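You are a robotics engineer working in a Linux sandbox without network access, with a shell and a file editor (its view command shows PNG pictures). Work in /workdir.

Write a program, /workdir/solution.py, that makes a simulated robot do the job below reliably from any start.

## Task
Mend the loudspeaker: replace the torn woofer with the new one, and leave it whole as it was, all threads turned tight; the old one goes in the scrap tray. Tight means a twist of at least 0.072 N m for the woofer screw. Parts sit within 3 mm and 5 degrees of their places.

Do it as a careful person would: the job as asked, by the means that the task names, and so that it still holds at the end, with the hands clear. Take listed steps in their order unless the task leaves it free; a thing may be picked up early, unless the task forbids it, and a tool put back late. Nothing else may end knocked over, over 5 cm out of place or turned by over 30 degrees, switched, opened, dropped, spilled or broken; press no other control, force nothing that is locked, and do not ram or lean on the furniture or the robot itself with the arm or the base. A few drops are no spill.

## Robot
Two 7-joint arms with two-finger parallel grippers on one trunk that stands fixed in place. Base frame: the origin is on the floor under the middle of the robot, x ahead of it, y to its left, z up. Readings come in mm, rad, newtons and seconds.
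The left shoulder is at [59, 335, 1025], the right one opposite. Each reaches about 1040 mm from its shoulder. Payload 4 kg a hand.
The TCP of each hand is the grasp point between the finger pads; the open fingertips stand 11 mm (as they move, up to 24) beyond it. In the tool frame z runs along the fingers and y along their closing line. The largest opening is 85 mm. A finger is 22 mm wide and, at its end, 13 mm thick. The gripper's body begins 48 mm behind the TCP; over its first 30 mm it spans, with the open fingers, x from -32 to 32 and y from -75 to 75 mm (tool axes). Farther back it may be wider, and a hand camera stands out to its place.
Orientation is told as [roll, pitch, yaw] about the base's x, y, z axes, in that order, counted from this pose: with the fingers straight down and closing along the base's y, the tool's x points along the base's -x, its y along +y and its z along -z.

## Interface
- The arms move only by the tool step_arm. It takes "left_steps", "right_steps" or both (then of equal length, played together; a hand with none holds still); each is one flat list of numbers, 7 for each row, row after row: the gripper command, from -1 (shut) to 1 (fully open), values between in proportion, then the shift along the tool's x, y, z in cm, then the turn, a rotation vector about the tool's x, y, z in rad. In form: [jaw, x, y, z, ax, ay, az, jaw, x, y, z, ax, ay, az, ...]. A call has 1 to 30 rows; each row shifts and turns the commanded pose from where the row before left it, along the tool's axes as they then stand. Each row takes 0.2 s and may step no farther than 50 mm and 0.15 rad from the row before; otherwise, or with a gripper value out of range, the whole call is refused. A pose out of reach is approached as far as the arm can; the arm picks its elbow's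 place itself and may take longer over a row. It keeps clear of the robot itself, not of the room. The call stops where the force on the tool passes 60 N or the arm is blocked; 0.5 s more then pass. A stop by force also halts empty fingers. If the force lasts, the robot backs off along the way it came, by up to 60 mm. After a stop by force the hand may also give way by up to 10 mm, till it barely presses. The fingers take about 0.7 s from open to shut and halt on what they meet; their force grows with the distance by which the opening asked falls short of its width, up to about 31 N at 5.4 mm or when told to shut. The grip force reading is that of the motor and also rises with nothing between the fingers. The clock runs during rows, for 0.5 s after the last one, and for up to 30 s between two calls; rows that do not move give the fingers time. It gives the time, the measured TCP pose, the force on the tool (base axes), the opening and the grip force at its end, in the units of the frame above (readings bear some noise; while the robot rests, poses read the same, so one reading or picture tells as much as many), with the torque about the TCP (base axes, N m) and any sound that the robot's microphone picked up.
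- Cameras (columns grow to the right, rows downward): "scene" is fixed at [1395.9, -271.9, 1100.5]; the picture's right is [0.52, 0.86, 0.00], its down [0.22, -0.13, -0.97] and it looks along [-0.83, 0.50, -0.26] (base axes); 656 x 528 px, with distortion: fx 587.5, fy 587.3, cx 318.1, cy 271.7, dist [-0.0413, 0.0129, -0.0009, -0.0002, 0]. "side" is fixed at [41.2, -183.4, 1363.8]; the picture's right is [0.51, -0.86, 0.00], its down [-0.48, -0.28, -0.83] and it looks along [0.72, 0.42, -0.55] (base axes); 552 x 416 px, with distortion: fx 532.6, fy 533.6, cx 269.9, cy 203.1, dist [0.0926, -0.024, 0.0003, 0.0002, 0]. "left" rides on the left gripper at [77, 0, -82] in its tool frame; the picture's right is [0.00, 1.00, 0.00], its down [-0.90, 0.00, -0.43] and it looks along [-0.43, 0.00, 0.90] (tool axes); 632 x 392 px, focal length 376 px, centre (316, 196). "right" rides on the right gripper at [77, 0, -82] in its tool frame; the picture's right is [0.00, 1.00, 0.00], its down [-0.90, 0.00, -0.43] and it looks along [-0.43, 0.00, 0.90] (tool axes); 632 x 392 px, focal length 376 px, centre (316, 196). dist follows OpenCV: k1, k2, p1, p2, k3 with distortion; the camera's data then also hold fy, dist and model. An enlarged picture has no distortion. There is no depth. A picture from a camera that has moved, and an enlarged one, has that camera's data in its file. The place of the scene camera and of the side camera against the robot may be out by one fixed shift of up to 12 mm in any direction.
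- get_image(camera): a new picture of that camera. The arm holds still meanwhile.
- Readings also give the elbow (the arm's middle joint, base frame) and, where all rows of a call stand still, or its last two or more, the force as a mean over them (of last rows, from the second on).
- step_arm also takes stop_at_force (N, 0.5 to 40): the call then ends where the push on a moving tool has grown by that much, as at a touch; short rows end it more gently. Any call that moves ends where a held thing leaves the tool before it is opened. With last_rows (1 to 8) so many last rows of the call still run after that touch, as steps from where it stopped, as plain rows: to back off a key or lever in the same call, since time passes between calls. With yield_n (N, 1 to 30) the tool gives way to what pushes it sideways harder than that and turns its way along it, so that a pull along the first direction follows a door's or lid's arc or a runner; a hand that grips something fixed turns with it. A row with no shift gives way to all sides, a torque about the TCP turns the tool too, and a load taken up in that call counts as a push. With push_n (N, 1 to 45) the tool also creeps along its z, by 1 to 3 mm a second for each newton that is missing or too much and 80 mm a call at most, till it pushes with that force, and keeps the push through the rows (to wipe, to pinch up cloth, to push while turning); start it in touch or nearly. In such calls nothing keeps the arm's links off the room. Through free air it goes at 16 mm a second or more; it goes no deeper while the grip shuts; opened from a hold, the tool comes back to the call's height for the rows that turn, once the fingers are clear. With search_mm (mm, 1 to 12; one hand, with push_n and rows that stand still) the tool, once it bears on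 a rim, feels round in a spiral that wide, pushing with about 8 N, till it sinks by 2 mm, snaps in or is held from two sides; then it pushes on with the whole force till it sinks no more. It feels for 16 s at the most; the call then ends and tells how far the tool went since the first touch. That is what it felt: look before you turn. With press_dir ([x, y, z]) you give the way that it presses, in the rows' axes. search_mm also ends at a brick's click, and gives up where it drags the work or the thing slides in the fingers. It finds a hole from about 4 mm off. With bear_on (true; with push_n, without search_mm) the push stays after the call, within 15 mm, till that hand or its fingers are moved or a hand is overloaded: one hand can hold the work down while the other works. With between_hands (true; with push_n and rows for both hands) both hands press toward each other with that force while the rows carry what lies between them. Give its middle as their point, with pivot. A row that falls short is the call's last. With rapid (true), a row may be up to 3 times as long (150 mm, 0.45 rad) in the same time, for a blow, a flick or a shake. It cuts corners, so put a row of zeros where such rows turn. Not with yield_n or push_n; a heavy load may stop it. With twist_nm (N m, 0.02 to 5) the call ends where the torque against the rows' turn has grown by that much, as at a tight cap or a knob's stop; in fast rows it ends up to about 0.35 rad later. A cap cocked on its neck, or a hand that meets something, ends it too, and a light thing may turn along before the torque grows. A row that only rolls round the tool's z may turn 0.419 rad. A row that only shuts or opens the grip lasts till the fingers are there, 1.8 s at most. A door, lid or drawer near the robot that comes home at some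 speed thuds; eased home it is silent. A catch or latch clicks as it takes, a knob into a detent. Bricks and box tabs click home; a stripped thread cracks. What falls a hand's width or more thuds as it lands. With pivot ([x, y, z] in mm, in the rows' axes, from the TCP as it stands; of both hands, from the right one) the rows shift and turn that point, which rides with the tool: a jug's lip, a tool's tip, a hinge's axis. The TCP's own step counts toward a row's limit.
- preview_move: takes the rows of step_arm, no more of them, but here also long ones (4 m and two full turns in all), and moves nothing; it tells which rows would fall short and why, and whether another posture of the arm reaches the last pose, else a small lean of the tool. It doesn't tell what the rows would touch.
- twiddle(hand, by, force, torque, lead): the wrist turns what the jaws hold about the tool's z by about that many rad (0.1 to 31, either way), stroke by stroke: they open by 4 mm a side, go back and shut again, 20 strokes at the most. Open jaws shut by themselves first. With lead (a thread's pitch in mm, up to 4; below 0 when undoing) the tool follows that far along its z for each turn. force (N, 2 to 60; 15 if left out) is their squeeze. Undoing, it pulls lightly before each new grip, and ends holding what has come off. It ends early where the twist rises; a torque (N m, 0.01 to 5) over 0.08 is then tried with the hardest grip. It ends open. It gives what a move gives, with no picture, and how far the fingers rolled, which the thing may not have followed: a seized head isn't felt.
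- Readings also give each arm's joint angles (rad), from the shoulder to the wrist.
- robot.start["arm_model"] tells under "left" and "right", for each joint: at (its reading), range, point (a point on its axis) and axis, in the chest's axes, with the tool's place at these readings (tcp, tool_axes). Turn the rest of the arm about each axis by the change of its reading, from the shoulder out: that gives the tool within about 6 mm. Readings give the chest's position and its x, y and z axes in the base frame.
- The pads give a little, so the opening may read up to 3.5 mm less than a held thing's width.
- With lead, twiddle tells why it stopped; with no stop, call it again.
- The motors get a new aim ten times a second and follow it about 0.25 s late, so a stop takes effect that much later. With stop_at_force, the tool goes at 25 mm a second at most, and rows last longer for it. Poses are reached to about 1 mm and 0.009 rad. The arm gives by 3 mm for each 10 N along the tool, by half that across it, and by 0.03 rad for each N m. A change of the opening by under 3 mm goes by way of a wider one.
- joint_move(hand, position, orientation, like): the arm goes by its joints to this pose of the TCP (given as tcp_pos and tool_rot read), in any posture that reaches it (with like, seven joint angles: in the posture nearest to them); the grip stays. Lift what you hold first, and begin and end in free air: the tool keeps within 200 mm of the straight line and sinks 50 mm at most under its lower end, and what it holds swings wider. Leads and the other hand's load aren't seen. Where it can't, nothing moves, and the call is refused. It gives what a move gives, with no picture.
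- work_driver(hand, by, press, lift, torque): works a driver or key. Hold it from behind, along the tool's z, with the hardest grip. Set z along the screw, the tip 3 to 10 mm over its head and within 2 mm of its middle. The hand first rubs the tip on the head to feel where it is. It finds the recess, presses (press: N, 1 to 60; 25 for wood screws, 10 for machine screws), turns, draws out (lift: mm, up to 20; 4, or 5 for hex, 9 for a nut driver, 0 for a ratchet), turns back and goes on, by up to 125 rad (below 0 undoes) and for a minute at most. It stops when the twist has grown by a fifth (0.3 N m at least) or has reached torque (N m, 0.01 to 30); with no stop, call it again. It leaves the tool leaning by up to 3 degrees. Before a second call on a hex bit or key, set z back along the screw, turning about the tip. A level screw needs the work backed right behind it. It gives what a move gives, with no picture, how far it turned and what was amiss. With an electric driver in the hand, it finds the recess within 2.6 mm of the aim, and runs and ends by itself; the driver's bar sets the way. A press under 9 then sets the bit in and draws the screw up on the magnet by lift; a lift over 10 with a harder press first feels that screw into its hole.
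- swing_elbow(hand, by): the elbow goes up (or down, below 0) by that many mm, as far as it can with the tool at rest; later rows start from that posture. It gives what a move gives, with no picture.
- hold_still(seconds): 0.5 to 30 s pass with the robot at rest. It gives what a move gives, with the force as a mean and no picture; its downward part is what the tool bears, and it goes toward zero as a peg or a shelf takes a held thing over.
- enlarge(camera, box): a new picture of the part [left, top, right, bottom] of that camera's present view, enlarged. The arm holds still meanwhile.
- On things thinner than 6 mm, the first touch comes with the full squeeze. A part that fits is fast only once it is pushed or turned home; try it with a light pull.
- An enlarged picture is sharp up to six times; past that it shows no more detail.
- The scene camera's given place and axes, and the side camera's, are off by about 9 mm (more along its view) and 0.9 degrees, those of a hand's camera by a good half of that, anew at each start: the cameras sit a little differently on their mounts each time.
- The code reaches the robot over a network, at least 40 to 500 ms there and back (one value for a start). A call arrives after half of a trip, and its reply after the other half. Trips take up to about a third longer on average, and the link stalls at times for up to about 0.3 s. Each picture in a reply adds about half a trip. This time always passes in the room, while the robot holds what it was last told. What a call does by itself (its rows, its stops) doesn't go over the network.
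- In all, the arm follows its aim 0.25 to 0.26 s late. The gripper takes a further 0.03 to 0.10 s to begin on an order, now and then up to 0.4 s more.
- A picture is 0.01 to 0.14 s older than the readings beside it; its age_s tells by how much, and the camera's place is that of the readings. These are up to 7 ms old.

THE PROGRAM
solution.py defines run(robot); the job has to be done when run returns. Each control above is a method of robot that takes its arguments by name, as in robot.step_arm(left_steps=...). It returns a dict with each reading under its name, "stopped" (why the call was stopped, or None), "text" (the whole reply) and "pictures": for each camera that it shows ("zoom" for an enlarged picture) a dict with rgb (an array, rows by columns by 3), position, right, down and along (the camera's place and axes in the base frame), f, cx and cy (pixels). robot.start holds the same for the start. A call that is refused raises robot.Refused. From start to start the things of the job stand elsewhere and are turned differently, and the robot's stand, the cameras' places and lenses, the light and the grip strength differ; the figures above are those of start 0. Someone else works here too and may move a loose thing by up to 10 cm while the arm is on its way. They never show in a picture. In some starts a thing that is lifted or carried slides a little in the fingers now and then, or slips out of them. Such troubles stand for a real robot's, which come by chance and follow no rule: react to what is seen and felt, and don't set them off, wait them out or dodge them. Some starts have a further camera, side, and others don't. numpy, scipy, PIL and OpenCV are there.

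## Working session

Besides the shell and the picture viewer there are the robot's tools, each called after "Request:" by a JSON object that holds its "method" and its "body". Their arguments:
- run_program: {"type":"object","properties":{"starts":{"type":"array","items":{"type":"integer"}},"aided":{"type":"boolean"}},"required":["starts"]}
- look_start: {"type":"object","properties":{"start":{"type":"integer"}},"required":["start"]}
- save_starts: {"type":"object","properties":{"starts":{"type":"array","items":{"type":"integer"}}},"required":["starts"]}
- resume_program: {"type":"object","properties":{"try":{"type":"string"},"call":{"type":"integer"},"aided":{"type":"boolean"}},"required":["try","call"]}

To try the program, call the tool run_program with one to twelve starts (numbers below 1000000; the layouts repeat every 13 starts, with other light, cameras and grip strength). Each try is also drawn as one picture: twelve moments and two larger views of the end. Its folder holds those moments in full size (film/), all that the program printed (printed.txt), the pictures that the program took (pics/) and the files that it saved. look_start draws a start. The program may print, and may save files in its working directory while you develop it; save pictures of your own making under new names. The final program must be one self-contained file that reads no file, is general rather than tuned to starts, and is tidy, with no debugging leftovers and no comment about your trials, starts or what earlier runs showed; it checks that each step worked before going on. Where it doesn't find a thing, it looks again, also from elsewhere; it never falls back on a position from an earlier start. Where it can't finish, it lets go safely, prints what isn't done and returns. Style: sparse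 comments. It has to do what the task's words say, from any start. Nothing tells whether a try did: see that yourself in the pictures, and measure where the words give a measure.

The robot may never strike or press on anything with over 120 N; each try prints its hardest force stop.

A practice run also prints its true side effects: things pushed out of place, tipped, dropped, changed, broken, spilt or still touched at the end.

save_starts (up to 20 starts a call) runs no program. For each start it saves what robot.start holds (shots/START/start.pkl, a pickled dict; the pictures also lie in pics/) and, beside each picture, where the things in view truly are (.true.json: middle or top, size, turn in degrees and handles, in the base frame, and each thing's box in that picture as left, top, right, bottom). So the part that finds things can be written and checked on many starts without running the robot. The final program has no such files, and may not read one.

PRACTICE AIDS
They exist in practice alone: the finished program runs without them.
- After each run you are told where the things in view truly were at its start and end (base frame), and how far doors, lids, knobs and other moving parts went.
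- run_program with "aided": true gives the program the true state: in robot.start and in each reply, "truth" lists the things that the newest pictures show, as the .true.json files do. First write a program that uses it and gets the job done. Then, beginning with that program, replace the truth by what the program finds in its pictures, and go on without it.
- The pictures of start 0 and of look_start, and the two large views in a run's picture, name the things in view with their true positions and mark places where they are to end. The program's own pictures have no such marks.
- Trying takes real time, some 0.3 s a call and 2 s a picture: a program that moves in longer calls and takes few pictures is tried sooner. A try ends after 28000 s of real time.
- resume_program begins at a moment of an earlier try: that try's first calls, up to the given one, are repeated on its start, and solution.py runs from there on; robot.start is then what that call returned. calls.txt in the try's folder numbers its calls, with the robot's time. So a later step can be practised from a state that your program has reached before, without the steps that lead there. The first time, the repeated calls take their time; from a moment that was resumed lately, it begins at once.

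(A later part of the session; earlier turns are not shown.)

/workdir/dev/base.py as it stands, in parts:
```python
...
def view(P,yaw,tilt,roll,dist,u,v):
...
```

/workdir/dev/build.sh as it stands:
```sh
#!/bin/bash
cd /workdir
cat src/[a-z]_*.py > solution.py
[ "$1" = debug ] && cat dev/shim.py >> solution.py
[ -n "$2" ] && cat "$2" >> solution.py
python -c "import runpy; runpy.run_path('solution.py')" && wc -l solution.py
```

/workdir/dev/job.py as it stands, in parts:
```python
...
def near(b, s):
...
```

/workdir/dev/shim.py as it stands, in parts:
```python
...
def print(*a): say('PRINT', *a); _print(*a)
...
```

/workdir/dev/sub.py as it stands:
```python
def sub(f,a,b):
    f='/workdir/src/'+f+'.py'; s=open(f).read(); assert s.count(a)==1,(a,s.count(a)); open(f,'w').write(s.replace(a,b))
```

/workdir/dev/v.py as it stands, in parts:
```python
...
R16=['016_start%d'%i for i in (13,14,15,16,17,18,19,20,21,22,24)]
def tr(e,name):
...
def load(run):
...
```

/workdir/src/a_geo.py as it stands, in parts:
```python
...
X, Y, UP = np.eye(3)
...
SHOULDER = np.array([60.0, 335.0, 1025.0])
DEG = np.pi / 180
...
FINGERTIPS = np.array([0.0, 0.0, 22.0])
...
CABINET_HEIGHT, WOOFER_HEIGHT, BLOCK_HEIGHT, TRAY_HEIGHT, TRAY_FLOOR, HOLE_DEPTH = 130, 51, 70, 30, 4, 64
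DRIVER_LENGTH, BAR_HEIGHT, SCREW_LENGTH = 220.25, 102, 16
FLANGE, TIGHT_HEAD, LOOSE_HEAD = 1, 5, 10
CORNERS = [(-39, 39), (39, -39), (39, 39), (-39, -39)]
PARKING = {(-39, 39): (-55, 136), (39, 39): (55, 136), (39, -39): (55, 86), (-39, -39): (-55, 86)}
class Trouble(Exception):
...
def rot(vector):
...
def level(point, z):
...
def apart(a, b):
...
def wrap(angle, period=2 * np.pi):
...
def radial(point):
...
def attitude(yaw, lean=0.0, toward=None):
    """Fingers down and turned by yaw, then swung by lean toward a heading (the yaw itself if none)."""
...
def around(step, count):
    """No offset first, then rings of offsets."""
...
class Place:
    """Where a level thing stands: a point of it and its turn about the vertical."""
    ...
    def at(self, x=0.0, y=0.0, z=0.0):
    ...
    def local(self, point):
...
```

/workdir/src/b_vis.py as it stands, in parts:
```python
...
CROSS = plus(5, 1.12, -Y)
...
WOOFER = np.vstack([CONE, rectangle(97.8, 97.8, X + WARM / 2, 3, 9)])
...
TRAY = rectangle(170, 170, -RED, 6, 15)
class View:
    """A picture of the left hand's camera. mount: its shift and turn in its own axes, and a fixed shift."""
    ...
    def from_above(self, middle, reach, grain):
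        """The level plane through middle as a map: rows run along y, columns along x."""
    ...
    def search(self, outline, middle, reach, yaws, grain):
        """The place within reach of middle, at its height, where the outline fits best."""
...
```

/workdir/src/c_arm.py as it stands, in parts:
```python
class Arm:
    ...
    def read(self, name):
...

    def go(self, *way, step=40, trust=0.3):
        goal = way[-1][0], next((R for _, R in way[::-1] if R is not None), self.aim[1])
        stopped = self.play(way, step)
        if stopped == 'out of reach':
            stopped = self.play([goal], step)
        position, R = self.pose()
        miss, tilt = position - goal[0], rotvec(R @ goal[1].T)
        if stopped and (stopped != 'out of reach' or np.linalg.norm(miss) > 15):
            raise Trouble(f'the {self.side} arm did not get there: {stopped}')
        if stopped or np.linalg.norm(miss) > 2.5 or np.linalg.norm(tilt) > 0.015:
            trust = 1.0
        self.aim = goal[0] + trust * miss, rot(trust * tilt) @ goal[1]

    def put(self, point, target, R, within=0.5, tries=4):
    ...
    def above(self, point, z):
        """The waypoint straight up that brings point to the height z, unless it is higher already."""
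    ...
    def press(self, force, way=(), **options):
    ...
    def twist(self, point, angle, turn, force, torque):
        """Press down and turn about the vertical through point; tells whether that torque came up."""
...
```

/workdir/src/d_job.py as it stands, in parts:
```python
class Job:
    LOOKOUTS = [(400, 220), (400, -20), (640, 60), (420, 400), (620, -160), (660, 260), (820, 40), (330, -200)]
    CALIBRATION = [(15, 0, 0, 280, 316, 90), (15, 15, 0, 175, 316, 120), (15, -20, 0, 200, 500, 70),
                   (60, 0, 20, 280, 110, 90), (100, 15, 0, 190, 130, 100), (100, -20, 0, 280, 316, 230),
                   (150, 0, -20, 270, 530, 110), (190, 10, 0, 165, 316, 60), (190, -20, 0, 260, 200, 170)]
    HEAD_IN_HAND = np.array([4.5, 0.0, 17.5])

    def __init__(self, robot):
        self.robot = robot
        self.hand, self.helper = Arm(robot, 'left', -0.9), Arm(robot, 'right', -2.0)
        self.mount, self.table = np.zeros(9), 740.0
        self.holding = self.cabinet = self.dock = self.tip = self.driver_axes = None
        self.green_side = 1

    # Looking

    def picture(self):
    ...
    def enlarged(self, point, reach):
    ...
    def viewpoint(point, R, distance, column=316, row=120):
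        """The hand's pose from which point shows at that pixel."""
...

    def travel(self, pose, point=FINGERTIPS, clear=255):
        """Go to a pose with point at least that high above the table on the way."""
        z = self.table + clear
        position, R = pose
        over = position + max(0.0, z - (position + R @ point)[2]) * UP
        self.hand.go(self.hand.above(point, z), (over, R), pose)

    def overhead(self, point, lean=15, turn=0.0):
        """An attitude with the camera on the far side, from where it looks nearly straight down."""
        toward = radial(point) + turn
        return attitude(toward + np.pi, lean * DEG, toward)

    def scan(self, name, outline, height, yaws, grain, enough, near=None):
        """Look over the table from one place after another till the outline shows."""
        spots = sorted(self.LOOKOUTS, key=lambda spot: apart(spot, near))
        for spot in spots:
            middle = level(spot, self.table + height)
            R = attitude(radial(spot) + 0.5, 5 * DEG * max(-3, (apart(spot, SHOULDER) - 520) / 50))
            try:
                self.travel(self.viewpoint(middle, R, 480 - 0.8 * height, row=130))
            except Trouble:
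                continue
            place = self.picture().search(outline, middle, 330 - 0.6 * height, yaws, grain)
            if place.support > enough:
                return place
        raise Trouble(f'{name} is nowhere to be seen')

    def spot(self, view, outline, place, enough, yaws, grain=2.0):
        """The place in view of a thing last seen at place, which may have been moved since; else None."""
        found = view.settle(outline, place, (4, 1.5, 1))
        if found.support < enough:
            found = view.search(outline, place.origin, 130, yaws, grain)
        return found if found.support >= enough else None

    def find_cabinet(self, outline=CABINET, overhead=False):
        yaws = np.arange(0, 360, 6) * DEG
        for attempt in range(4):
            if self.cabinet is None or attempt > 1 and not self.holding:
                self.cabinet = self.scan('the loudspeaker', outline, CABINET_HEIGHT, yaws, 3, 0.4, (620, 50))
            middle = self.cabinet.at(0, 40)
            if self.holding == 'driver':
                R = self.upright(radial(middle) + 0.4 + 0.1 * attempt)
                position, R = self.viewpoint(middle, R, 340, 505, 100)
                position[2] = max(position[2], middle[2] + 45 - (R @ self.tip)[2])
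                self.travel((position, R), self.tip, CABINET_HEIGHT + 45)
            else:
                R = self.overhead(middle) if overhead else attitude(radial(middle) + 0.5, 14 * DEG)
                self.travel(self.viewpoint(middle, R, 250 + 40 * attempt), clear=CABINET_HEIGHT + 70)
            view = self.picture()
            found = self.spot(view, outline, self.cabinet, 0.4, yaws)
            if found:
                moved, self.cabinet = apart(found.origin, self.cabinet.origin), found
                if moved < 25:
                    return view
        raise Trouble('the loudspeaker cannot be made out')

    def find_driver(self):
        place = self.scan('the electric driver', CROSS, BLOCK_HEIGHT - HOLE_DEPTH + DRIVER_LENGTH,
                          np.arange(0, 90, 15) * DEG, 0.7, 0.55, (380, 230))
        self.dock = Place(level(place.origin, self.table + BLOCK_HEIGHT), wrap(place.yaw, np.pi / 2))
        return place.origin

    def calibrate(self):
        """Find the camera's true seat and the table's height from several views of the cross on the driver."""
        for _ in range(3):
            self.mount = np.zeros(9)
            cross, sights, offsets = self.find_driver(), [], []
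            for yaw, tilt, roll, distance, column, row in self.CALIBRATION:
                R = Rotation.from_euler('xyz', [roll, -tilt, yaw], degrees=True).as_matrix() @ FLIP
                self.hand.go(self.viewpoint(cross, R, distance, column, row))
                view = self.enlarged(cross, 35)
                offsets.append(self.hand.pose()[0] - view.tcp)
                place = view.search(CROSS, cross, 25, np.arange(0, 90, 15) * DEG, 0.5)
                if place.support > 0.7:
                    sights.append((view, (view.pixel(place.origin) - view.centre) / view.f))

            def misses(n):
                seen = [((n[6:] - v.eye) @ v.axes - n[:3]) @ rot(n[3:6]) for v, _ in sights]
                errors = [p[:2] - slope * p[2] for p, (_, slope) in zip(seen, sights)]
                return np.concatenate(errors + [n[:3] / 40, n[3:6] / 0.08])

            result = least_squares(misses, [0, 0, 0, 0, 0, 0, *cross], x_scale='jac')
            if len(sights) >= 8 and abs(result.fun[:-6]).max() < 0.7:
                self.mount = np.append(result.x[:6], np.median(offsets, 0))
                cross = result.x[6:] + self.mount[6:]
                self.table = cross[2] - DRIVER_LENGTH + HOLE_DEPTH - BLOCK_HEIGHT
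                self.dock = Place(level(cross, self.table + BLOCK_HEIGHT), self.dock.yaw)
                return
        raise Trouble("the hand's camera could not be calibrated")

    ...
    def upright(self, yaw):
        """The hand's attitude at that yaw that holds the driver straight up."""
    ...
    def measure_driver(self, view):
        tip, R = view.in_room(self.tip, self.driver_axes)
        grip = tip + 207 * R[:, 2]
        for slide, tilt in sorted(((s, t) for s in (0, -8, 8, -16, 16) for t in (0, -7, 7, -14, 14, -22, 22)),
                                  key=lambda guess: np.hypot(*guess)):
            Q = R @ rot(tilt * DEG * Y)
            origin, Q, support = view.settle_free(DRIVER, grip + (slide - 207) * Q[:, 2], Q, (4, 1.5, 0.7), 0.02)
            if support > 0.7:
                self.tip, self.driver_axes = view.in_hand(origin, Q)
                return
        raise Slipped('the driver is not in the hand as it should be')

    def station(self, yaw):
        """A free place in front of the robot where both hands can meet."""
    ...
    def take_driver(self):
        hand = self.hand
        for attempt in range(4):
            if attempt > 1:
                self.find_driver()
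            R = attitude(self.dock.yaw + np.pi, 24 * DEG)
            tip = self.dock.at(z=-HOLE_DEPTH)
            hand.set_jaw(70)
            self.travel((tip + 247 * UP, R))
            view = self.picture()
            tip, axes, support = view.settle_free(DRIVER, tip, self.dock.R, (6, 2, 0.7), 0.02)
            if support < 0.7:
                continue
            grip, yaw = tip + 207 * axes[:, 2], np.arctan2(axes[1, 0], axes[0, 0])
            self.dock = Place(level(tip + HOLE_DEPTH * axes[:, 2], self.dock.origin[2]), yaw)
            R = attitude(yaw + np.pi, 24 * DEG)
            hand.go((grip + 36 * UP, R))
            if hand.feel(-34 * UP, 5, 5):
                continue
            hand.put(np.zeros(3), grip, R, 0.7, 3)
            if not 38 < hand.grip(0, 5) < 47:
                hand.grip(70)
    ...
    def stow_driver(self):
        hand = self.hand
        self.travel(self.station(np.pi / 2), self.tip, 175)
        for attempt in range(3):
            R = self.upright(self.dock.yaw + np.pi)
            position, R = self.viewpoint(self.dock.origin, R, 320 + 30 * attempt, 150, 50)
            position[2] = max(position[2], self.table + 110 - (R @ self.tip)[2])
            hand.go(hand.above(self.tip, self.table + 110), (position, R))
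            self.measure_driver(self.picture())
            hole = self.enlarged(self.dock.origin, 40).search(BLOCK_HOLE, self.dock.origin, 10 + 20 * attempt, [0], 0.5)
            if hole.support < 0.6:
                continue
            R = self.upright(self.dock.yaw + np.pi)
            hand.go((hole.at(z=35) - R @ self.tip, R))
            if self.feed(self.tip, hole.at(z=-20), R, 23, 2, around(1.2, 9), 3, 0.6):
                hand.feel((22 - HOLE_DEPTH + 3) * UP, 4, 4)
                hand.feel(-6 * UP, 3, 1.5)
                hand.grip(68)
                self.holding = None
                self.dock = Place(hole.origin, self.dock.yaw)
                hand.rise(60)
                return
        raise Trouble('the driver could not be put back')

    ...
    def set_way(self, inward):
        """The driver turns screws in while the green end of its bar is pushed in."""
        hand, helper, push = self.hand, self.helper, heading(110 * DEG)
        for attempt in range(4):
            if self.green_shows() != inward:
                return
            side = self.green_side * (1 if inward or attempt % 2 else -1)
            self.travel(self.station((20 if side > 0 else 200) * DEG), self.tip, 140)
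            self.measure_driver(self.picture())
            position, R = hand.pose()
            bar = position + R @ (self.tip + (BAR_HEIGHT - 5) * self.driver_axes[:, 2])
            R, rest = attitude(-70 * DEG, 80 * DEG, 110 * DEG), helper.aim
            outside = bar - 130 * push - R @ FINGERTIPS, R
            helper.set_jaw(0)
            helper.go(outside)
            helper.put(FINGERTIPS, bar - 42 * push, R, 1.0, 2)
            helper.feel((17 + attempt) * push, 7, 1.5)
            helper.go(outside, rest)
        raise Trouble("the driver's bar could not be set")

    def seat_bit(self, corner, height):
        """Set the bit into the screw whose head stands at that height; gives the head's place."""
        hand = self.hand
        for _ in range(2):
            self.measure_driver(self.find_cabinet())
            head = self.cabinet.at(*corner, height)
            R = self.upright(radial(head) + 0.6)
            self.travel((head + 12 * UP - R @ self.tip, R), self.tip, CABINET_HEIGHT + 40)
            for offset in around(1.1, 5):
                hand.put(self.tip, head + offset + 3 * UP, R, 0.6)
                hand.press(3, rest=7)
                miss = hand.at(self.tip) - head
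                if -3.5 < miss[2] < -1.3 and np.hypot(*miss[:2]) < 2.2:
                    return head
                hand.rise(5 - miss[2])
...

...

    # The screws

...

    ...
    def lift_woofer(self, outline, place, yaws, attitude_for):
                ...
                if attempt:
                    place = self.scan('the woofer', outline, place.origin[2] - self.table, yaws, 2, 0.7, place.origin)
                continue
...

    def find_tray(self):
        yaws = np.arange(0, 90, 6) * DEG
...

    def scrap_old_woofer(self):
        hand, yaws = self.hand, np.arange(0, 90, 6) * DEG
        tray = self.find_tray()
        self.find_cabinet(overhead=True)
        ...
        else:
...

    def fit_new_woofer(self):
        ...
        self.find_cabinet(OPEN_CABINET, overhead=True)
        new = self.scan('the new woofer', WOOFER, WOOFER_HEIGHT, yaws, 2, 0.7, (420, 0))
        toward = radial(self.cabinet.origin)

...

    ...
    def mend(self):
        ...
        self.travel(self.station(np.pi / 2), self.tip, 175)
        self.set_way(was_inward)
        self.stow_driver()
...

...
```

```bash
cd /workdir && python - <<'E'
exec(open('dev/sub.py').read())
s=open('src/d_job.py').read()
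def between(s,a,b,new):
    i=s.index(a); j=s.index(b,i); return s[:i]+new+s[j:]
s=between(s,'    LOOKOUTS','    CALIBRATION','''    LOOKOUTS = [(0, 0), (0, -150), (-110, -40), (130, -20), (0, 130), (130, -170), (-110, -190)]
''')
s=s.replace('''        self.green_side = 1
''','''        self.green_side = 1
        self.leftmost = self.hand.aim[0][1] + 70
''')
s=between(s,'    def travel(','    def overhead','''    def travel(self, pose, point=FINGERTIPS, clear=255, slack=15):
        """Go to a pose with point at least that high above the table on the way."""
        z = self.table + clear
        position, R = pose
        over = position + max(0.0, z - (position + R @ point)[2]) * UP
        self.hand.go(self.hand.above(point, z), (over, R), pose, slack=slack)

''')
s=between(s,'    def scan(','    def spot','''    def scan(self, name, near, height, find):
        """Look from one place after another round near, till find gives the thing's place."""
        for dx, dy in self.LOOKOUTS:
            middle = np.array([near[0] + dx, min(near[1] + dy, self.leftmost), self.table + height])
            R = attitude(radial(middle) + 0.5, 5 * DEG * max(-3, (apart(middle, SHOULDER) - 520) / 50))
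            self.travel(self.viewpoint(middle, R, 480 - 0.75 * height, row=150), slack=200)
            place = find(self.picture(), middle)
            if place:
                return place
        raise Trouble(f'{name} is nowhere to be seen')

    def scan_for(self, name, near, height, outline, yaws, grain, enough):
        def find(view, middle):
            place = view.search(outline, middle, 330 - 0.6 * height, yaws, grain)
            return place if place.support > enough else None

        return self.scan(name, near, height, find)

''')
s=s.replace("self.scan('the loudspeaker', outline, CABINET_HEIGHT, yaws, 3, 0.4, (620, 50))","self.scan_for('the loudspeaker', (620, 70), CABINET_HEIGHT, outline, yaws, 3, 0.4)")
s=s.replace("self.travel((position, R), self.tip, CABINET_HEIGHT + 45)","self.travel((position, R), self.tip, CABINET_HEIGHT + 45, slack=60)")
s=s.replace("self.travel(self.viewpoint(middle, R, 250 + 40 * attempt), clear=CABINET_HEIGHT + 70)","self.travel(self.viewpoint(middle, R, 250 + 40 * attempt), clear=CABINET_HEIGHT + 70, slack=60)")
s=between(s,'    def find_driver(','    def calibrate','''    def find_driver(self):
        """The driver stands in its block and shows a white cross on its red top."""
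        def find(view, middle):
            rgb, points = view.from_above(middle, 260, 1.0)
            red = np.nan_to_num(rgb[..., 0] - 1.7 * rgb[..., 1] - 10) > 0
            ring = np.float32([[9 < np.hypot(x, y) < 13 for x in range(-13, 14)] for y in range(-13, 14)])
            pale = np.nan_to_num(rgb[..., 1])
            score = cv2.blur(pale, (5, 5)) - cv2.filter2D(pale, -1, ring / ring.sum())
            score *= cv2.filter2D(np.float32(red), -1, ring / ring.sum()) > 0.9
            if score.max() < 8:
                return None
            best = points.reshape(-1, 3)[score.argmax()]
            place = self.enlarged(best, 35).search(CROSS, best, 8, np.arange(0, 90, 15) * DEG, 0.5)
            return place if place.support > 0.7 else None

        place = self.scan('the electric driver', (370, 190), BLOCK_HEIGHT - HOLE_DEPTH + DRIVER_LENGTH, find)
        self.dock = Place(level(place.origin, self.table + BLOCK_HEIGHT), wrap(place.yaw, np.pi / 2))
        return place.origin

''')
s=s.replace("self.hand.go(self.viewpoint(cross, R, distance, column, row))","self.hand.go(self.viewpoint(cross, R, distance, column, row), slack=60)")
s=between(s,'    def seat_bit(','    # The screws','''    def seat_bit(self, corner, lowest, highest):
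        """Set the bit into the screw whose head stands between those heights."""
        hand = self.hand
        for _ in range(3):
            self.measure_driver(self.find_cabinet())
            if np.linalg.norm(self.tip) > DRIVER_GRIP + 11:
                self.stow_driver()
                self.take_driver()
                self.measure_driver(self.find_cabinet())
            head, yaw = self.cabinet.at(*corner, highest), radial(self.cabinet.at(*corner)) + 0.6
            R = self.upright(yaw)
            self.travel((head + 12 * UP - R @ self.tip, R), self.tip, CABINET_HEIGHT + 40)
            for offset in around(1.0, 3):
                self.measure_driver(self.picture())
                hand.put(self.tip, head + offset + 4 * UP, self.upright(yaw), 0.8, 3)
                hand.press(3, rest=7)
                if self.bit_sits(corner, lowest, highest):
                    return
                hand.go(hand.above(self.tip, head[2] + 12), step=10)
        raise Trouble('the bit did not go into a screw')

    def bit_sits(self, corner, lowest, highest):
        tip = self.cabinet.local(self.hand.at(self.tip))
        return apart(tip, corner) < 2.6 and lowest - 4.8 < tip[2] < highest - 1.2

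    def draw_bit(self, unwind=0.0):
        position, R = self.hand.aim
        self.hand.go((position, rot(unwind * UP) @ R), (position, None), (position + 30 * UP, None), step=7.5)

    def undo(self, corner):
        hand = self.hand
        for attempt in range(3):
            self.seat_bit(corner, TIGHT_HEAD, LOOSE_HEAD if attempt else TIGHT_HEAD)
            for rows in (20, 6, 6, 6):
                before = hand.at(self.tip)[2]
                hand.press(13, rest=rows)
                if hand.at(self.tip)[2] - before < 0.4:
                    break
            undone = self.bit_sits(corner, LOOSE_HEAD, LOOSE_HEAD + 2)
            self.draw_bit()
            if undone:
                return
        raise Trouble('a screw did not come undone')

    def tighten(self, corner):
        """Run the screw down till the twist rises, then prove the twist by hand with the motor at rest."""
        hand = self.hand
        for attempt in range(4):
            self.seat_bit(corner, TIGHT_HEAD if attempt else LOOSE_HEAD, LOOSE_HEAD)
            if self.bit_sits(corner, LOOSE_HEAD, LOOSE_HEAD):
                hand.press(12, rest=8)
            hand.twist(self.tip, -0.147, 0.005, 10, 0.13)
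            tight = self.bit_sits(corner, TIGHT_HEAD, TIGHT_HEAD) and any(
                hand.twist(self.tip, -0.175, 0.03, 4, 0.11) and hand.read('torque')[2] > PROOF_TWIST for _ in range(2))
            self.draw_bit(0.05)
            if tight:
                return
        raise Trouble('a screw did not come tight')

''')
s=s.replace("grip = tip + 207 * R[:, 2]","grip = tip + DRIVER_GRIP * R[:, 2]").replace("(slide - 207)","(slide - DRIVER_GRIP)").replace("tip + 207 * axes","tip + DRIVER_GRIP * axes").replace("tip + 247 * UP","tip + (DRIVER_GRIP + 40) * UP")
s=s.replace("place = self.scan('the woofer', outline, place.origin[2] - self.table, yaws, 2, 0.7, place.origin)","place = self.scan_for('the woofer', place.origin, place.origin[2] - self.table, outline, yaws, 2, 0.7)")
s=between(s,'    def find_tray(','    def scrap_old','')
s=s.replace("tray = self.find_tray()","tray = self.scan_for('the scrap tray', self.cabinet.origin + 190 * X, TRAY_HEIGHT, TRAY, yaws, 3, 0.45)")
s=s.replace("self.scan('the new woofer', WOOFER, WOOFER_HEIGHT, yaws, 2, 0.7, (420, 0))","self.scan_for('the new woofer', self.cabinet.origin - [220, 50, 0], WOOFER_HEIGHT, WOOFER, yaws, 2, 0.7)")
s=s.replace('''        self.travel(self.station(np.pi / 2), self.tip, 175)
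        self.set_way(was''','''        self.set_way(was''').replace("(20 if side > 0 else 200) * DEG), self.tip, 140)","(20 if side > 0 else 200) * DEG), self.tip, 140)")
open('src/d_job.py','w').write(s)
sub('a_geo','DRIVER_LENGTH, BAR_HEIGHT, SCREW_LENGTH = 220.25, 102, 16\n','DRIVER_LENGTH, DRIVER_GRIP, BAR_HEIGHT, SCREW_LENGTH = 220.25, 207, 102, 16\n')
sub('a_geo','CORNERS = [','PROOF_TWIST = 0.11\nCORNERS = [')
sub('c_arm','def go(self, *way, step=40, trust=0.3):','def go(self, *way, step=40, trust=0.3, slack=15):')
sub('c_arm','np.linalg.norm(miss) > 15','np.linalg.norm(miss) > slack')
sub('d_job','''        self.set_way(was_inward)''','''        self.travel(self.station(np.pi / 2), self.tip, 175)
        self.set_way(was_inward)''')
E
dev/build.sh debug; cat > dev/t10.py <<'E'
exec(open('/workdir/dev/v.py').read())
import glob
def cand(view,middle):
    rgb, points = view.from_above(middle, 260, 1.0)
    red = np.nan_to_num(rgb[..., 0] - 1.7 * rgb[..., 1] - 10) > 0
    ring = np.float32([[9 < np.hypot(x, y) < 13 for x in range(-13, 14)] for y in range(-13, 14)])
    pale = np.nan_to_num(rgb[..., 1])
    score = cv2.blur(pale, (5, 5)) - cv2.filter2D(pale, -1, ring / ring.sum())
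    score *= cv2.filter2D(np.float32(red), -1, ring / ring.sum()) > 0.9
    best=points.reshape(-1, 3)[score.argmax()]
    rest=score*(np.linalg.norm(points-best,axis=2)>15)
    return best,score.max(),rest.max()
for run in R16+['021_start0','021_start1']+['024_start%d'%i for i in range(27,33)]:
    L=load(run)
    es=[e for e in L if 'find_driver' in e['tag']] or [e for e in L if e['pic']['f']<400][:1]
    for e in es:
        v=View(e['pic'],np.zeros(9)); t=tr(e,'electric cross screwdriver')
        print(run,e['tag'],*cand(v,np.array([400,200,966.])),t and t['centre'])
E
python dev/t10.py
```

```text
1007 solution.py
016_start13 over0 [427. 293. 966.] 84.1582 10.602539 [426.0, 289.0, 899.0]
016_start14 over0 [361. 236. 966.] 102.84421 7.18256 [362.0, 232.0, 899.0]
016_start15 over0 [353. 167. 966.] 84.87256 4.5808144 [353.0, 166.0, 899.0]
016_start16 over0 [435. 230. 966.] 92.376205 3.120676 [439.0, 231.0, 899.0]
016_start17 over0 [383. 160. 966.] 83.84172 3.521988 [380.0, 166.0, 899.0]
016_start18 over0 [600. -31. 966.] 4.729101 3.4110508 [302.0, 128.0, 899.0]
016_start19 over0 [377. 218. 966.] 86.82927 2.9335175 [379.0, 214.0, 899.0]
016_start20 over0 [366. 253. 966.] 89.29149 9.024475 [362.0, 248.0, 899.0]
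016_start21 over0 [371. 215. 966.] 90.906166 3.8096485 [376.0, 206.0, 899.0]
016_start22 over0 [344. 207. 966.] 77.35925 6.2934933 [346.0, 206.0, 899.0]
016_start24 over0 [350. 110. 966.] 106.79792 4.813011 [350.0, 110.0, 899.0]
021_start0 calibrate/find_driver/scan [416. 293. 966.] 95.136505 7.6628265 [426.0, 289.0, 899.0]
021_start1 calibrate/find_driver/scan [364. 233. 966.] 102.59973 0.501915 [362.0, 232.0, 899.0]
024_start27 calibrate/find_driver/scan [371. 233. 966.] 80.69035 -0.0 [362.0, 232.0, 899.0]
024_start28 calibrate/find_driver/scan [345. 160. 966.] 103.61745 6.4553223 [353.0, 166.0, 899.0]
024_start29 calibrate/find_driver/scan [436. 235. 966.] 86.767265 5.029104 [439.0, 231.0, 899.0]
024_start30 calibrate/find_driver/scan [379. 164. 966.] 80.562836 0.0 [380.0, 166.0, 899.0]
024_start31 calibrate/find_driver/scan [640.  11. 966.] 5.0033455 4.032013 [302.0, 128.0, 899.0]
024_start31 calibrate/find_driver/scan [629. -52. 966.] 4.04496 3.9329014 [302.0, 128.0, 899.0]
024_start31 calibrate/find_driver/scan [646.  84. 966.] 9.333771 4.6066093 [302.0, 128.0, 899.0]
024_start32 calibrate/find_driver/scan [370. 213. 966.] 96.30784 0.24884415 [379.0, 214.0, 899.0]
```

```bash
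cd /workdir && sed -i 's/if score.max() < 8:/if score.max() < 30:/' src/d_job.py && dev/build.sh debug
```

```text
1007 solution.py
```

Request:
{"method": "run_program", "body": {"starts": [33,34,35,36,37,38,44,29], "aided": true}}

```text
start 33: the program ran to its end; ended at 308 s after 190 calls; force stops 0; side effects: woofer torn is still touched; picture: runs/025_start33/film.png
truly, at the start (base frame, mm): spare loudspeaker middle [628.0, 111.0, 806.0], turned -5.0 degrees; new woofer middle [397.0, 51.0, 773.0], turned -85.0 degrees; woofer screw middle [583.0, 35.0, 867.0], turned -5.0 degrees; woofer screw middle [589.0, 113.0, 867.0], turned -5.0 degrees; woofer screw middle [660.0, 29.0, 867.0], turned -5.0 degrees; woofer screw middle [667.0, 107.0, 867.0], turned -5.0 degrees; torn woofer middle [625.0, 71.0, 853.0], turned -5.0 degrees; scrap tray top [835.0, 75.0, 744.0], turned 0.0 degrees; electric cross screwdriver middle [362.0, 248.0, 899.0], turned -14.0 degrees; cross screwdriver middle [443.0, 227.0, 841.0], turned -14.0 degrees; way bar (green end pushed in: it drives in; red: o middle [363.0, 252.0, 848.0], slid to -5.0 (shut -5.0, open 5.0); electric cross screwdriver shaft middle [362.0, 247.0, 795.0], turned to -0.0 degrees (shut 0.0, open 360.0); tool block middle [403.0, 237.0, 775.0], turned -14.0 degrees; leaflet middle [762.0, 408.0, 873.0], turned -7.0 degrees
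truly, at the end (base frame, mm): spare loudspeaker middle [628.0, 111.0, 806.0], turned -5.0 degrees; new woofer middle [397.0, 51.0, 773.0], turned -85.0 degrees; woofer screw middle [577.0, 160.0, 878.0], turned 6.0 degrees; woofer screw middle [581.0, 211.0, 878.0], turned 134.0 degrees; woofer screw middle [687.0, 152.0, 878.0], turned -164.0 degrees; woofer screw middle [692.0, 202.0, 878.0], turned 108.0 degrees; torn woofer middle [819.0, 81.0, 846.0], turned 1.0 degrees; scrap tray top [835.0, 75.0, 744.0], turned 0.0 degrees; scrap tray middle [835.0, 75.0, 755.0], turned 0.0 degrees; screw stand middle [837.0, 228.0, 746.0], turned -7.0 degrees; leaflet middle [762.0, 408.0, 873.0], turned -7.0 degrees; high c piano key middle [1106.0, 65.0, 749.0], turned -1.0 degrees; cross screwdriver middle [443.0, 227.0, 841.0], turned -14.0 degrees; tool block middle [403.0, 237.0, 775.0], turned -14.0 degrees
truly, parts that move: way bar (green end pushed in: it drives in; red: o slides from -5 (shut) to 5 (open) mm: -5 at the start, -5 to -5 on the way, -5 at the end; electric cross screwdriver shaft turns from 0 (shut) to 360 (open) degrees: -0 at the start, -0.4 to 18849.7 on the way, 18849.6 at the end
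not done: the woofer is not in the hand as it should be

start 34: the program ran to its end; ended at 863 s after 475 calls; force stops 0; side effects: speaker tools power is still touched; picture: runs/025_start34/film.png
truly, at the start (base frame, mm): spare loudspeaker middle [634.0, 77.0, 806.0], turned -10.0 degrees; new woofer middle [408.0, 4.0, 773.0], turned 174.0 degrees; woofer screw middle [583.0, 5.0, 867.0], turned -10.0 degrees; woofer screw middle [596.0, 82.0, 867.0], turned -10.0 degrees; woofer screw middle [660.0, -8.0, 867.0], turned -10.0 degrees; woofer screw middle [673.0, 69.0, 867.0], turned -10.0 degrees; torn woofer middle [628.0, 37.0, 853.0], turned -10.0 degrees; scrap tray top [835.0, 25.0, 744.0], turned 0.0 degrees; electric cross screwdriver middle [376.0, 206.0, 899.0], turned 26.0 degrees; cross screwdriver middle [451.0, 242.0, 841.0], turned 26.0 degrees; way bar (green end pushed in: it drives in; red: o middle [374.0, 210.0, 848.0], slid to -5.0 (shut -5.0, open 5.0); electric cross screwdriver shaft middle [376.0, 205.0, 795.0], turned to -0.0 degrees (shut 0.0, open 360.0); tool block middle [414.0, 224.0, 775.0], turned 26.0 degrees
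truly, at the end (base frame, mm): spare loudspeaker middle [633.0, 76.0, 806.0], turned -10.0 degrees; new woofer middle [627.0, 37.0, 853.0], turned 170.0 degrees; woofer screw middle [581.0, 5.0, 872.0], turned 37.0 degrees; woofer screw middle [595.0, 82.0, 867.0], turned -64.0 degrees; woofer screw middle [658.0, -8.0, 867.0], turned 80.0 degrees; woofer screw middle [672.0, 68.0, 867.0], turned 129.0 degrees; torn woofer middle [820.0, 32.0, 777.0], turned -5.0 degrees; scrap tray top [835.0, 25.0, 744.0], turned 0.0 degrees; electric cross screwdriver middle [671.0, 68.0, 1055.0], turned 173.0 degrees; way bar (green end pushed in: it drives in; red: o middle [671.0, 73.0, 1005.0], slid to 5.0 (shut -5.0, open 5.0); electric cross screwdriver shaft middle [671.0, 68.0, 951.0], turned to 10324.9 degrees (shut 0.0, open 360.0); cross screwdriver middle [451.0, 242.0, 841.0], turned 26.0 degrees; screw stand middle [816.0, 147.0, 746.0], turned 4.0 degrees; scrap tray middle [835.0, 25.0, 755.0], turned 0.0 degrees; leaflet middle [759.0, 353.0, 873.0], turned -8.0 degrees; tool block middle [415.0, 224.0, 775.0], turned 26.0 degrees
truly, parts that move: way bar (green end pushed in: it drives in; red: o slides from -5 (shut) to 5 (open) mm: -5 at the start, -5 to 5 on the way, 5 at the end; electric cross screwdriver shaft turns from 0 (shut) to 360 (open) degrees: -0 at the start, -0 to 17521.1 on the way, 10324.9 at the end
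not done: a screw did not come tight

start 35: the program ran to its end; ended at 651 s after 361 calls; force stops 0; side effects: speaker tools power is still touched; picture: runs/025_start35/film.png
truly, at the start (base frame, mm): spare loudspeaker middle [640.0, 227.0, 806.0], turned -5.0 degrees; new woofer middle [401.0, 87.0, 773.0], turned 69.0 degrees; woofer screw middle [594.0, 151.0, 867.0], turned -5.0 degrees; woofer screw middle [601.0, 229.0, 867.0], turned -5.0 degrees; woofer screw middle [672.0, 144.0, 867.0], turned -5.0 degrees; woofer screw middle [679.0, 222.0, 867.0], turned -5.0 degrees; torn woofer middle [637.0, 187.0, 853.0], turned -5.0 degrees; scrap tray top [835.0, 125.0, 744.0], turned 0.0 degrees; electric cross screwdriver middle [346.0, 206.0, 899.0], turned -1.0 degrees; cross screwdriver middle [429.0, 204.0, 841.0], turned -1.0 degrees; way bar (green end pushed in: it drives in; red: o middle [345.0, 211.0, 848.0], slid to -5.0 (shut -5.0, open 5.0); electric cross screwdriver shaft middle [345.0, 205.0, 795.0], turned to -0.0 degrees (shut 0.0, open 360.0); tool block middle [388.0, 204.0, 775.0], turned -1.0 degrees; leaflet middle [672.0, 508.0, 873.0], turned 11.0 degrees
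truly, at the end (base frame, mm): spare loudspeaker middle [640.0, 226.0, 806.0], turned -5.0 degrees; new woofer middle [636.0, 187.0, 853.0], turned 85.0 degrees; woofer screw middle [594.0, 151.0, 872.0], turned -47.0 degrees; woofer screw middle [601.0, 229.0, 867.0], turned -174.0 degrees; woofer screw middle [672.0, 144.0, 867.0], turned 85.0 degrees; woofer screw middle [679.0, 222.0, 872.0], turned 106.0 degrees; torn woofer middle [815.0, 128.0, 777.0], turned -5.0 degrees; scrap tray top [835.0, 125.0, 744.0], turned 0.0 degrees; electric cross screwdriver middle [671.0, 144.0, 1055.0], turned -160.0 degrees; way bar (green end pushed in: it drives in; red: o middle [669.0, 149.0, 1004.0], slid to 5.0 (shut -5.0, open 5.0); electric cross screwdriver shaft middle [671.0, 144.0, 951.0], turned to 11761.9 degrees (shut 0.0, open 360.0); cross screwdriver middle [429.0, 204.0, 841.0], turned -1.0 degrees; scrap tray middle [835.0, 125.0, 755.0], turned 0.0 degrees; screw stand middle [802.0, 282.0, 746.0], turned 12.0 degrees; tool block middle [388.0, 203.0, 775.0], turned -1.0 degrees
truly, parts that move: way bar (green end pushed in: it drives in; red: o slides from -5 (shut) to 5 (open) mm: -5 at the start, -5 to 5 on the way, 5 at the end; electric cross screwdriver shaft turns from 0 (shut) to 360 (open) degrees: -0 at the start, -0.2 to 16826.5 on the way, 11761.9 at the end
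not done: a screw did not come tight

start 36: the program ran to its end; ended at 222 s after 146 calls; force stops 0; side effects: none; picture: runs/025_start36/film.png
truly, at the start (base frame, mm): spare loudspeaker middle [634.0, 25.0, 806.0], turned 10.0 degrees; new woofer middle [376.0, -28.0, 773.0], turned -70.0 degrees; woofer screw middle [610.0, -60.0, 867.0], turned 10.0 degrees; woofer screw middle [596.0, 17.0, 867.0], turned 10.0 degrees; woofer screw middle [687.0, -46.0, 867.0], turned 10.0 degrees; woofer screw middle [673.0, 31.0, 867.0], turned 10.0 degrees; torn woofer middle [641.0, -15.0, 853.0], turned 10.0 degrees; scrap tray top [835.0, -25.0, 744.0], turned 0.0 degrees; electric cross screwdriver middle [379.0, 178.0, 899.0], turned -16.0 degrees; cross screwdriver middle [459.0, 154.0, 841.0], turned -16.0 degrees; way bar (green end pushed in: it drives in; red: o middle [380.0, 183.0, 848.0], slid to -5.0 (shut -5.0, open 5.0); electric cross screwdriver shaft middle [379.0, 178.0, 795.0], turned to -0.0 degrees (shut 0.0, open 360.0); tool block middle [419.0, 166.0, 775.0], turned -16.0 degrees
truly, at the end (base frame, mm): spare loudspeaker middle [634.0, 25.0, 806.0], turned 10.0 degrees; new woofer middle [376.0, -28.0, 773.0], turned -70.0 degrees; woofer screw middle [610.0, -60.0, 872.0], turned -97.0 degrees; woofer screw middle [596.0, 17.0, 872.0], turned 4.0 degrees; woofer screw middle [686.0, -47.0, 872.0], turned -17.0 degrees; woofer screw middle [673.0, 31.0, 872.0], turned -169.0 degrees; torn woofer middle [641.0, -15.0, 853.0], turned 10.0 degrees; scrap tray top [835.0, -25.0, 744.0], turned 0.0 degrees; cross screwdriver middle [459.0, 155.0, 841.0], turned -16.0 degrees; electric cross screwdriver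 middle [381.0, 178.0, 899.0], turned -15.0 degrees; tool block middle [419.0, 166.0, 775.0], turned -16.0 degrees; way bar (green end pushed in: it drives in; red: o middle [381.0, 183.0, 848.0], slid to -5.0 (shut -5.0, open 5.0); scrap tray middle [835.0, -25.0, 755.0], turned 0.0 degrees; electric cross screwdriver shaft middle [379.0, 178.0, 795.0], turned to 15749.9 degrees (shut 0.0, open 360.0); screw stand middle [811.0, 141.0, 746.0], turned 19.0 degrees; leaflet middle [760.0, 357.0, 873.0], turned -4.0 degrees
truly, parts that move: way bar (green end pushed in: it drives in; red: o slides from -5 (shut) to 5 (open) mm: -5 at the start, -5 to -5 on the way, -5 at the end; electric cross screwdriver shaft turns from 0 (shut) to 360 (open) degrees: -0 at the start, -0 to 15749.9 on the way, 15749.9 at the end
not done: a screw could not be picked up

start 37: the program ran to its end; ended at 275 s after 187 calls; force stops 0; side effects: none; picture: runs/025_start37/film.png
truly, at the start (base frame, mm): spare loudspeaker middle [646.0, 46.0, 806.0], turned 6.0 degrees; new woofer middle [379.0, -31.0, 773.0], turned 40.0 degrees; woofer screw middle [615.0, -37.0, 867.0], turned 6.0 degrees; woofer screw middle [607.0, 41.0, 867.0], turned 6.0 degrees; woofer screw middle [693.0, -28.0, 867.0], turned 6.0 degrees; woofer screw middle [685.0, 49.0, 867.0], turned 6.0 degrees; torn woofer middle [650.0, 6.0, 853.0], turned 6.0 degrees; scrap tray top [835.0, 25.0, 744.0], turned 0.0 degrees; cross screwdriver middle [426.0, 144.0, 841.0], turned 25.0 degrees; electric cross screwdriver middle [350.0, 110.0, 899.0], turned 25.0 degrees; way bar (green end pushed in: it drives in; red: o middle [348.0, 114.0, 848.0], slid to -5.0 (shut -5.0,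 open 5.0); tool block middle [389.0, 127.0, 775.0], turned 25.0 degrees; electric cross screwdriver shaft middle [351.0, 109.0, 795.0], turned to -0.0 degrees (shut 0.0, open 360.0); leaflet middle [728.0, 390.0, 873.0], turned -18.0 degrees
truly, at the end (base frame, mm): spare loudspeaker middle [646.0, 46.0, 806.0], turned 6.0 degrees; new woofer middle [379.0, -31.0, 773.0], turned 40.0 degrees; woofer screw middle [586.0, 86.0, 878.0], turned 82.0 degrees; woofer screw middle [580.0, 136.0, 878.0], turned -155.0 degrees; woofer screw middle [696.0, 98.0, 878.0], turned 20.0 degrees; woofer screw middle [690.0, 148.0, 878.0], turned -77.0 degrees; torn woofer middle [650.0, 6.0, 853.0], turned 6.0 degrees; scrap tray top [835.0, 25.0, 744.0], turned 0.0 degrees; electric cross screwdriver middle [351.0, 110.0, 899.0], turned 25.0 degrees; cross screwdriver middle [426.0, 145.0, 841.0], turned 25.0 degrees; way bar (green end pushed in: it drives in; red: o middle [349.0, 114.0, 848.0], slid to -5.0 (shut -5.0, open 5.0); electric cross screwdriver shaft middle [351.0, 110.0, 795.0], turned to 15873.3 degrees (shut 0.0, open 360.0); tool block middle [389.0, 127.0, 775.0], turned 25.0 degrees
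truly, parts that move: way bar (green end pushed in: it drives in; red: o slides from -5 (shut) to 5 (open) mm: -5 at the start, -5 to -5 on the way, -5 at the end; electric cross screwdriver shaft turns from 0 (shut) to 360 (open) degrees: -0 at the start, -0 to 15873.4 on the way, 15873.3 at the end
not done: the scrap tray is nowhere to be seen

start 38: the program ran to its end; ended at 550 s after 401 calls; force stops 0; side effects: woofer new is still touched; picture: runs/025_start38/film.png
truly, at the start (base frame, mm): spare loudspeaker middle [646.0, 226.0, 806.0], turned -5.0 degrees; new woofer middle [409.0, 104.0, 773.0], turned -173.0 degrees; woofer screw middle [600.0, 151.0, 867.0], turned -5.0 degrees; woofer screw middle [607.0, 228.0, 867.0], turned -5.0 degrees; woofer screw middle [677.0, 144.0, 867.0], turned -5.0 degrees; woofer screw middle [684.0, 221.0, 867.0], turned -5.0 degrees; torn woofer middle [642.0, 186.0, 853.0], turned -5.0 degrees; scrap tray top [835.0, 125.0, 744.0], turned 0.0 degrees; electric cross screwdriver middle [353.0, 263.0, 899.0], turned 15.0 degrees; cross screwdriver middle [434.0, 284.0, 841.0], turned 15.0 degrees; way bar (green end pushed in: it drives in; red: o middle [352.0, 268.0, 848.0], slid to -5.0 (shut -5.0, open 5.0); electric cross screwdriver shaft middle [353.0, 263.0, 795.0], turned to -0.0 degrees (shut 0.0, open 360.0); tool block middle [394.0, 273.0, 775.0], turned 15.0 degrees
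truly, at the end (base frame, mm): spare loudspeaker middle [645.0, 225.0, 806.0], turned -5.0 degrees; new woofer middle [641.0, 185.0, 860.0], turned 175.0 degrees; woofer screw middle [595.0, 276.0, 878.0], turned 155.0 degrees; woofer screw middle [599.0, 326.0, 878.0], turned 72.0 degrees; woofer screw middle [703.0, 266.0, 878.0], turned 43.0 degrees; woofer screw middle [709.0, 316.0, 878.0], turned 118.0 degrees; torn woofer middle [819.0, 129.0, 777.0], turned -5.0 degrees; scrap tray top [835.0, 125.0, 744.0], turned 0.0 degrees; cross screwdriver middle [434.0, 285.0, 841.0], turned 15.0 degrees; scrap tray middle [835.0, 125.0, 755.0], turned 0.0 degrees; tool block middle [394.0, 274.0, 775.0], turned 15.0 degrees; screw stand middle [861.0, 296.0, 746.0], turned 16.0 degrees; electric cross screwdriver middle [353.0, 261.0, 899.0], turned 16.0 degrees; way bar (green end pushed in: it drives in; red: o middle [352.0, 266.0, 849.0], slid to -5.0 (shut -5.0, open 5.0); electric cross screwdriver shaft middle [353.0, 262.0, 795.0], turned to 16197.3 degrees (shut 0.0, open 360.0); leaflet middle [770.0, 473.0, 873.0], turned -3.0 degrees
truly, parts that move: way bar (green end pushed in: it drives in; red: o slides from -5 (shut) to 5 (open) mm: -5 at the start, -5 to -5 on the way, -5 at the end; electric cross screwdriver shaft turns from 0 (shut) to 360 (open) degrees: -0 at the start, -0 to 16197.3 on the way, 16197.3 at the end
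not done: the new woofer did not go into its seat

start 44: the program ran to its end; ended at 660 s after 401 calls; force stops 0; side effects: none; picture: runs/025_start44/film.png
truly, at the start (base frame, mm): spare loudspeaker middle [567.0, -24.0, 806.0], turned -2.0 degrees; new woofer middle [325.0, -67.0, 773.0], turned -56.0 degrees; woofer screw middle [526.0, -102.0, 867.0], turned -2.0 degrees; woofer screw middle [528.0, -24.0, 867.0], turned -2.0 degrees; woofer screw middle [604.0, -105.0, 867.0], turned -2.0 degrees; woofer screw middle [606.0, -27.0, 867.0], turned -2.0 degrees; torn woofer middle [566.0, -64.0, 853.0], turned -2.0 degrees; scrap tray top [785.0, -75.0, 744.0], turned 0.0 degrees; electric cross screwdriver middle [302.0, 128.0, 899.0], turned -22.0 degrees; cross screwdriver middle [379.0, 96.0, 841.0], turned -22.0 degrees; way bar (green end pushed in: it drives in; red: o middle [304.0, 133.0, 848.0], slid to -5.0 (shut -5.0, open 5.0); electric cross screwdriver shaft middle [302.0, 128.0, 795.0], turned to -0.0 degrees (shut 0.0, open 360.0); tool block middle [341.0, 112.0, 775.0], turned -22.0 degrees; leaflet middle [692.0, 236.0, 873.0], turned -7.0 degrees
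truly, at the end (base frame, mm): spare loudspeaker middle [567.0, -25.0, 806.0], turned -2.0 degrees; new woofer middle [567.0, -64.0, 853.0], turned -92.0 degrees; woofer screw middle [526.0, -102.0, 867.0], turned 33.0 degrees; woofer screw middle [528.0, -24.0, 867.0], turned 143.0 degrees; woofer screw middle [604.0, -105.0, 867.0], turned -63.0 degrees; woofer screw middle [606.0, -27.0, 867.0], turned 9.0 degrees; torn woofer middle [768.0, -67.0, 777.0], turned 7.0 degrees; scrap tray top [785.0, -75.0, 744.0], turned 0.0 degrees; cross screwdriver middle [379.0, 96.0, 841.0], turned -22.0 degrees; electric cross screwdriver middle [302.0, 128.0, 899.0], turned -23.0 degrees; way bar (green end pushed in: it drives in; red: o middle [304.0, 132.0, 848.0], slid to -5.0 (shut -5.0, open 5.0); leaflet middle [692.0, 236.0, 873.0], turned -7.0 degrees; tool block middle [341.0, 112.0, 775.0], turned -22.0 degrees; electric cross screwdriver shaft middle [302.0, 128.0, 795.0], turned to 10210.7 degrees (shut 0.0, open 360.0); scrap tray middle [785.0, -75.0, 755.0], turned 0.0 degrees; screw stand middle [776.0, 64.0, 746.0], turned 0.0 degrees
truly, parts that move: way bar (green end pushed in: it drives in; red: o slides from -5 (shut) to 5 (open) mm: -5 at the start, -5 to 5 on the way, -5 at the end; electric cross screwdriver shaft turns from 0 (shut) to 360 (open) degrees: -0 at the start, -0.2 to 19300.3 on the way, 10210.7 at the end
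done

start 29: the program ran to its end; ended at 372 s after 200 calls; force stops 0; side effects: none; picture: runs/025_start29/film.png
truly, at the start (base frame, mm): spare loudspeaker middle [682.0, 142.0, 806.0], turned 0.0 degrees; new woofer middle [503.0, 65.0, 773.0], turned -152.0 degrees; woofer screw middle [643.0, 63.0, 867.0], turned 0.0 degrees; woofer screw middle [643.0, 141.0, 867.0], turned 0.0 degrees; woofer screw middle [721.0, 63.0, 867.0], turned 0.0 degrees; woofer screw middle [721.0, 141.0, 867.0], turned 0.0 degrees; torn woofer middle [682.0, 102.0, 853.0], turned 0.0 degrees; scrap tray top [885.0, 75.0, 744.0], turned 0.0 degrees; electric cross screwdriver middle [439.0, 231.0, 899.0], turned 22.0 degrees; way bar (green end pushed in: it drives in; red: o middle [438.0, 236.0, 848.0], slid to -5.0 (shut -5.0, open 5.0); cross screwdriver middle [517.0, 261.0, 841.0], turned 22.0 degrees; tool block middle [479.0, 246.0, 775.0], turned 22.0 degrees
truly, at the end (base frame, mm): spare loudspeaker middle [682.0, 142.0, 806.0], turned 0.0 degrees; new woofer middle [469.0, 64.0, 781.0], turned -157.0 degrees; woofer screw middle [629.0, 188.0, 878.0], turned 0.0 degrees; woofer screw middle [627.0, 239.0, 878.0], turned -7.0 degrees; woofer screw middle [737.0, 187.0, 878.0], turned 48.0 degrees; woofer screw middle [738.0, 238.0, 878.0], turned -109.0 degrees; torn woofer middle [868.0, 78.0, 777.0], turned 2.0 degrees; scrap tray top [885.0, 75.0, 744.0], turned 0.0 degrees; electric cross screwdriver middle [440.0, 232.0, 899.0], turned 22.0 degrees; cross screwdriver middle [517.0, 262.0, 841.0], turned 22.0 degrees; tool block middle [479.0, 246.0, 775.0], turned 22.0 degrees; scrap tray middle [885.0, 75.0, 755.0], turned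 0.0 degrees
truly, parts that move: way bar (green end pushed in: it drives in; red: o slides from -5 (shut) to 5 (open) mm: -5 at the start, -5 to -5 on the way, -5 at the end; electric cross screwdriver shaft turns from 0 (shut) to 360 (open) degrees: -0 at the start, -0 to 17199.1 on the way, 17199 at the end
not done: the hand lost what it held
```

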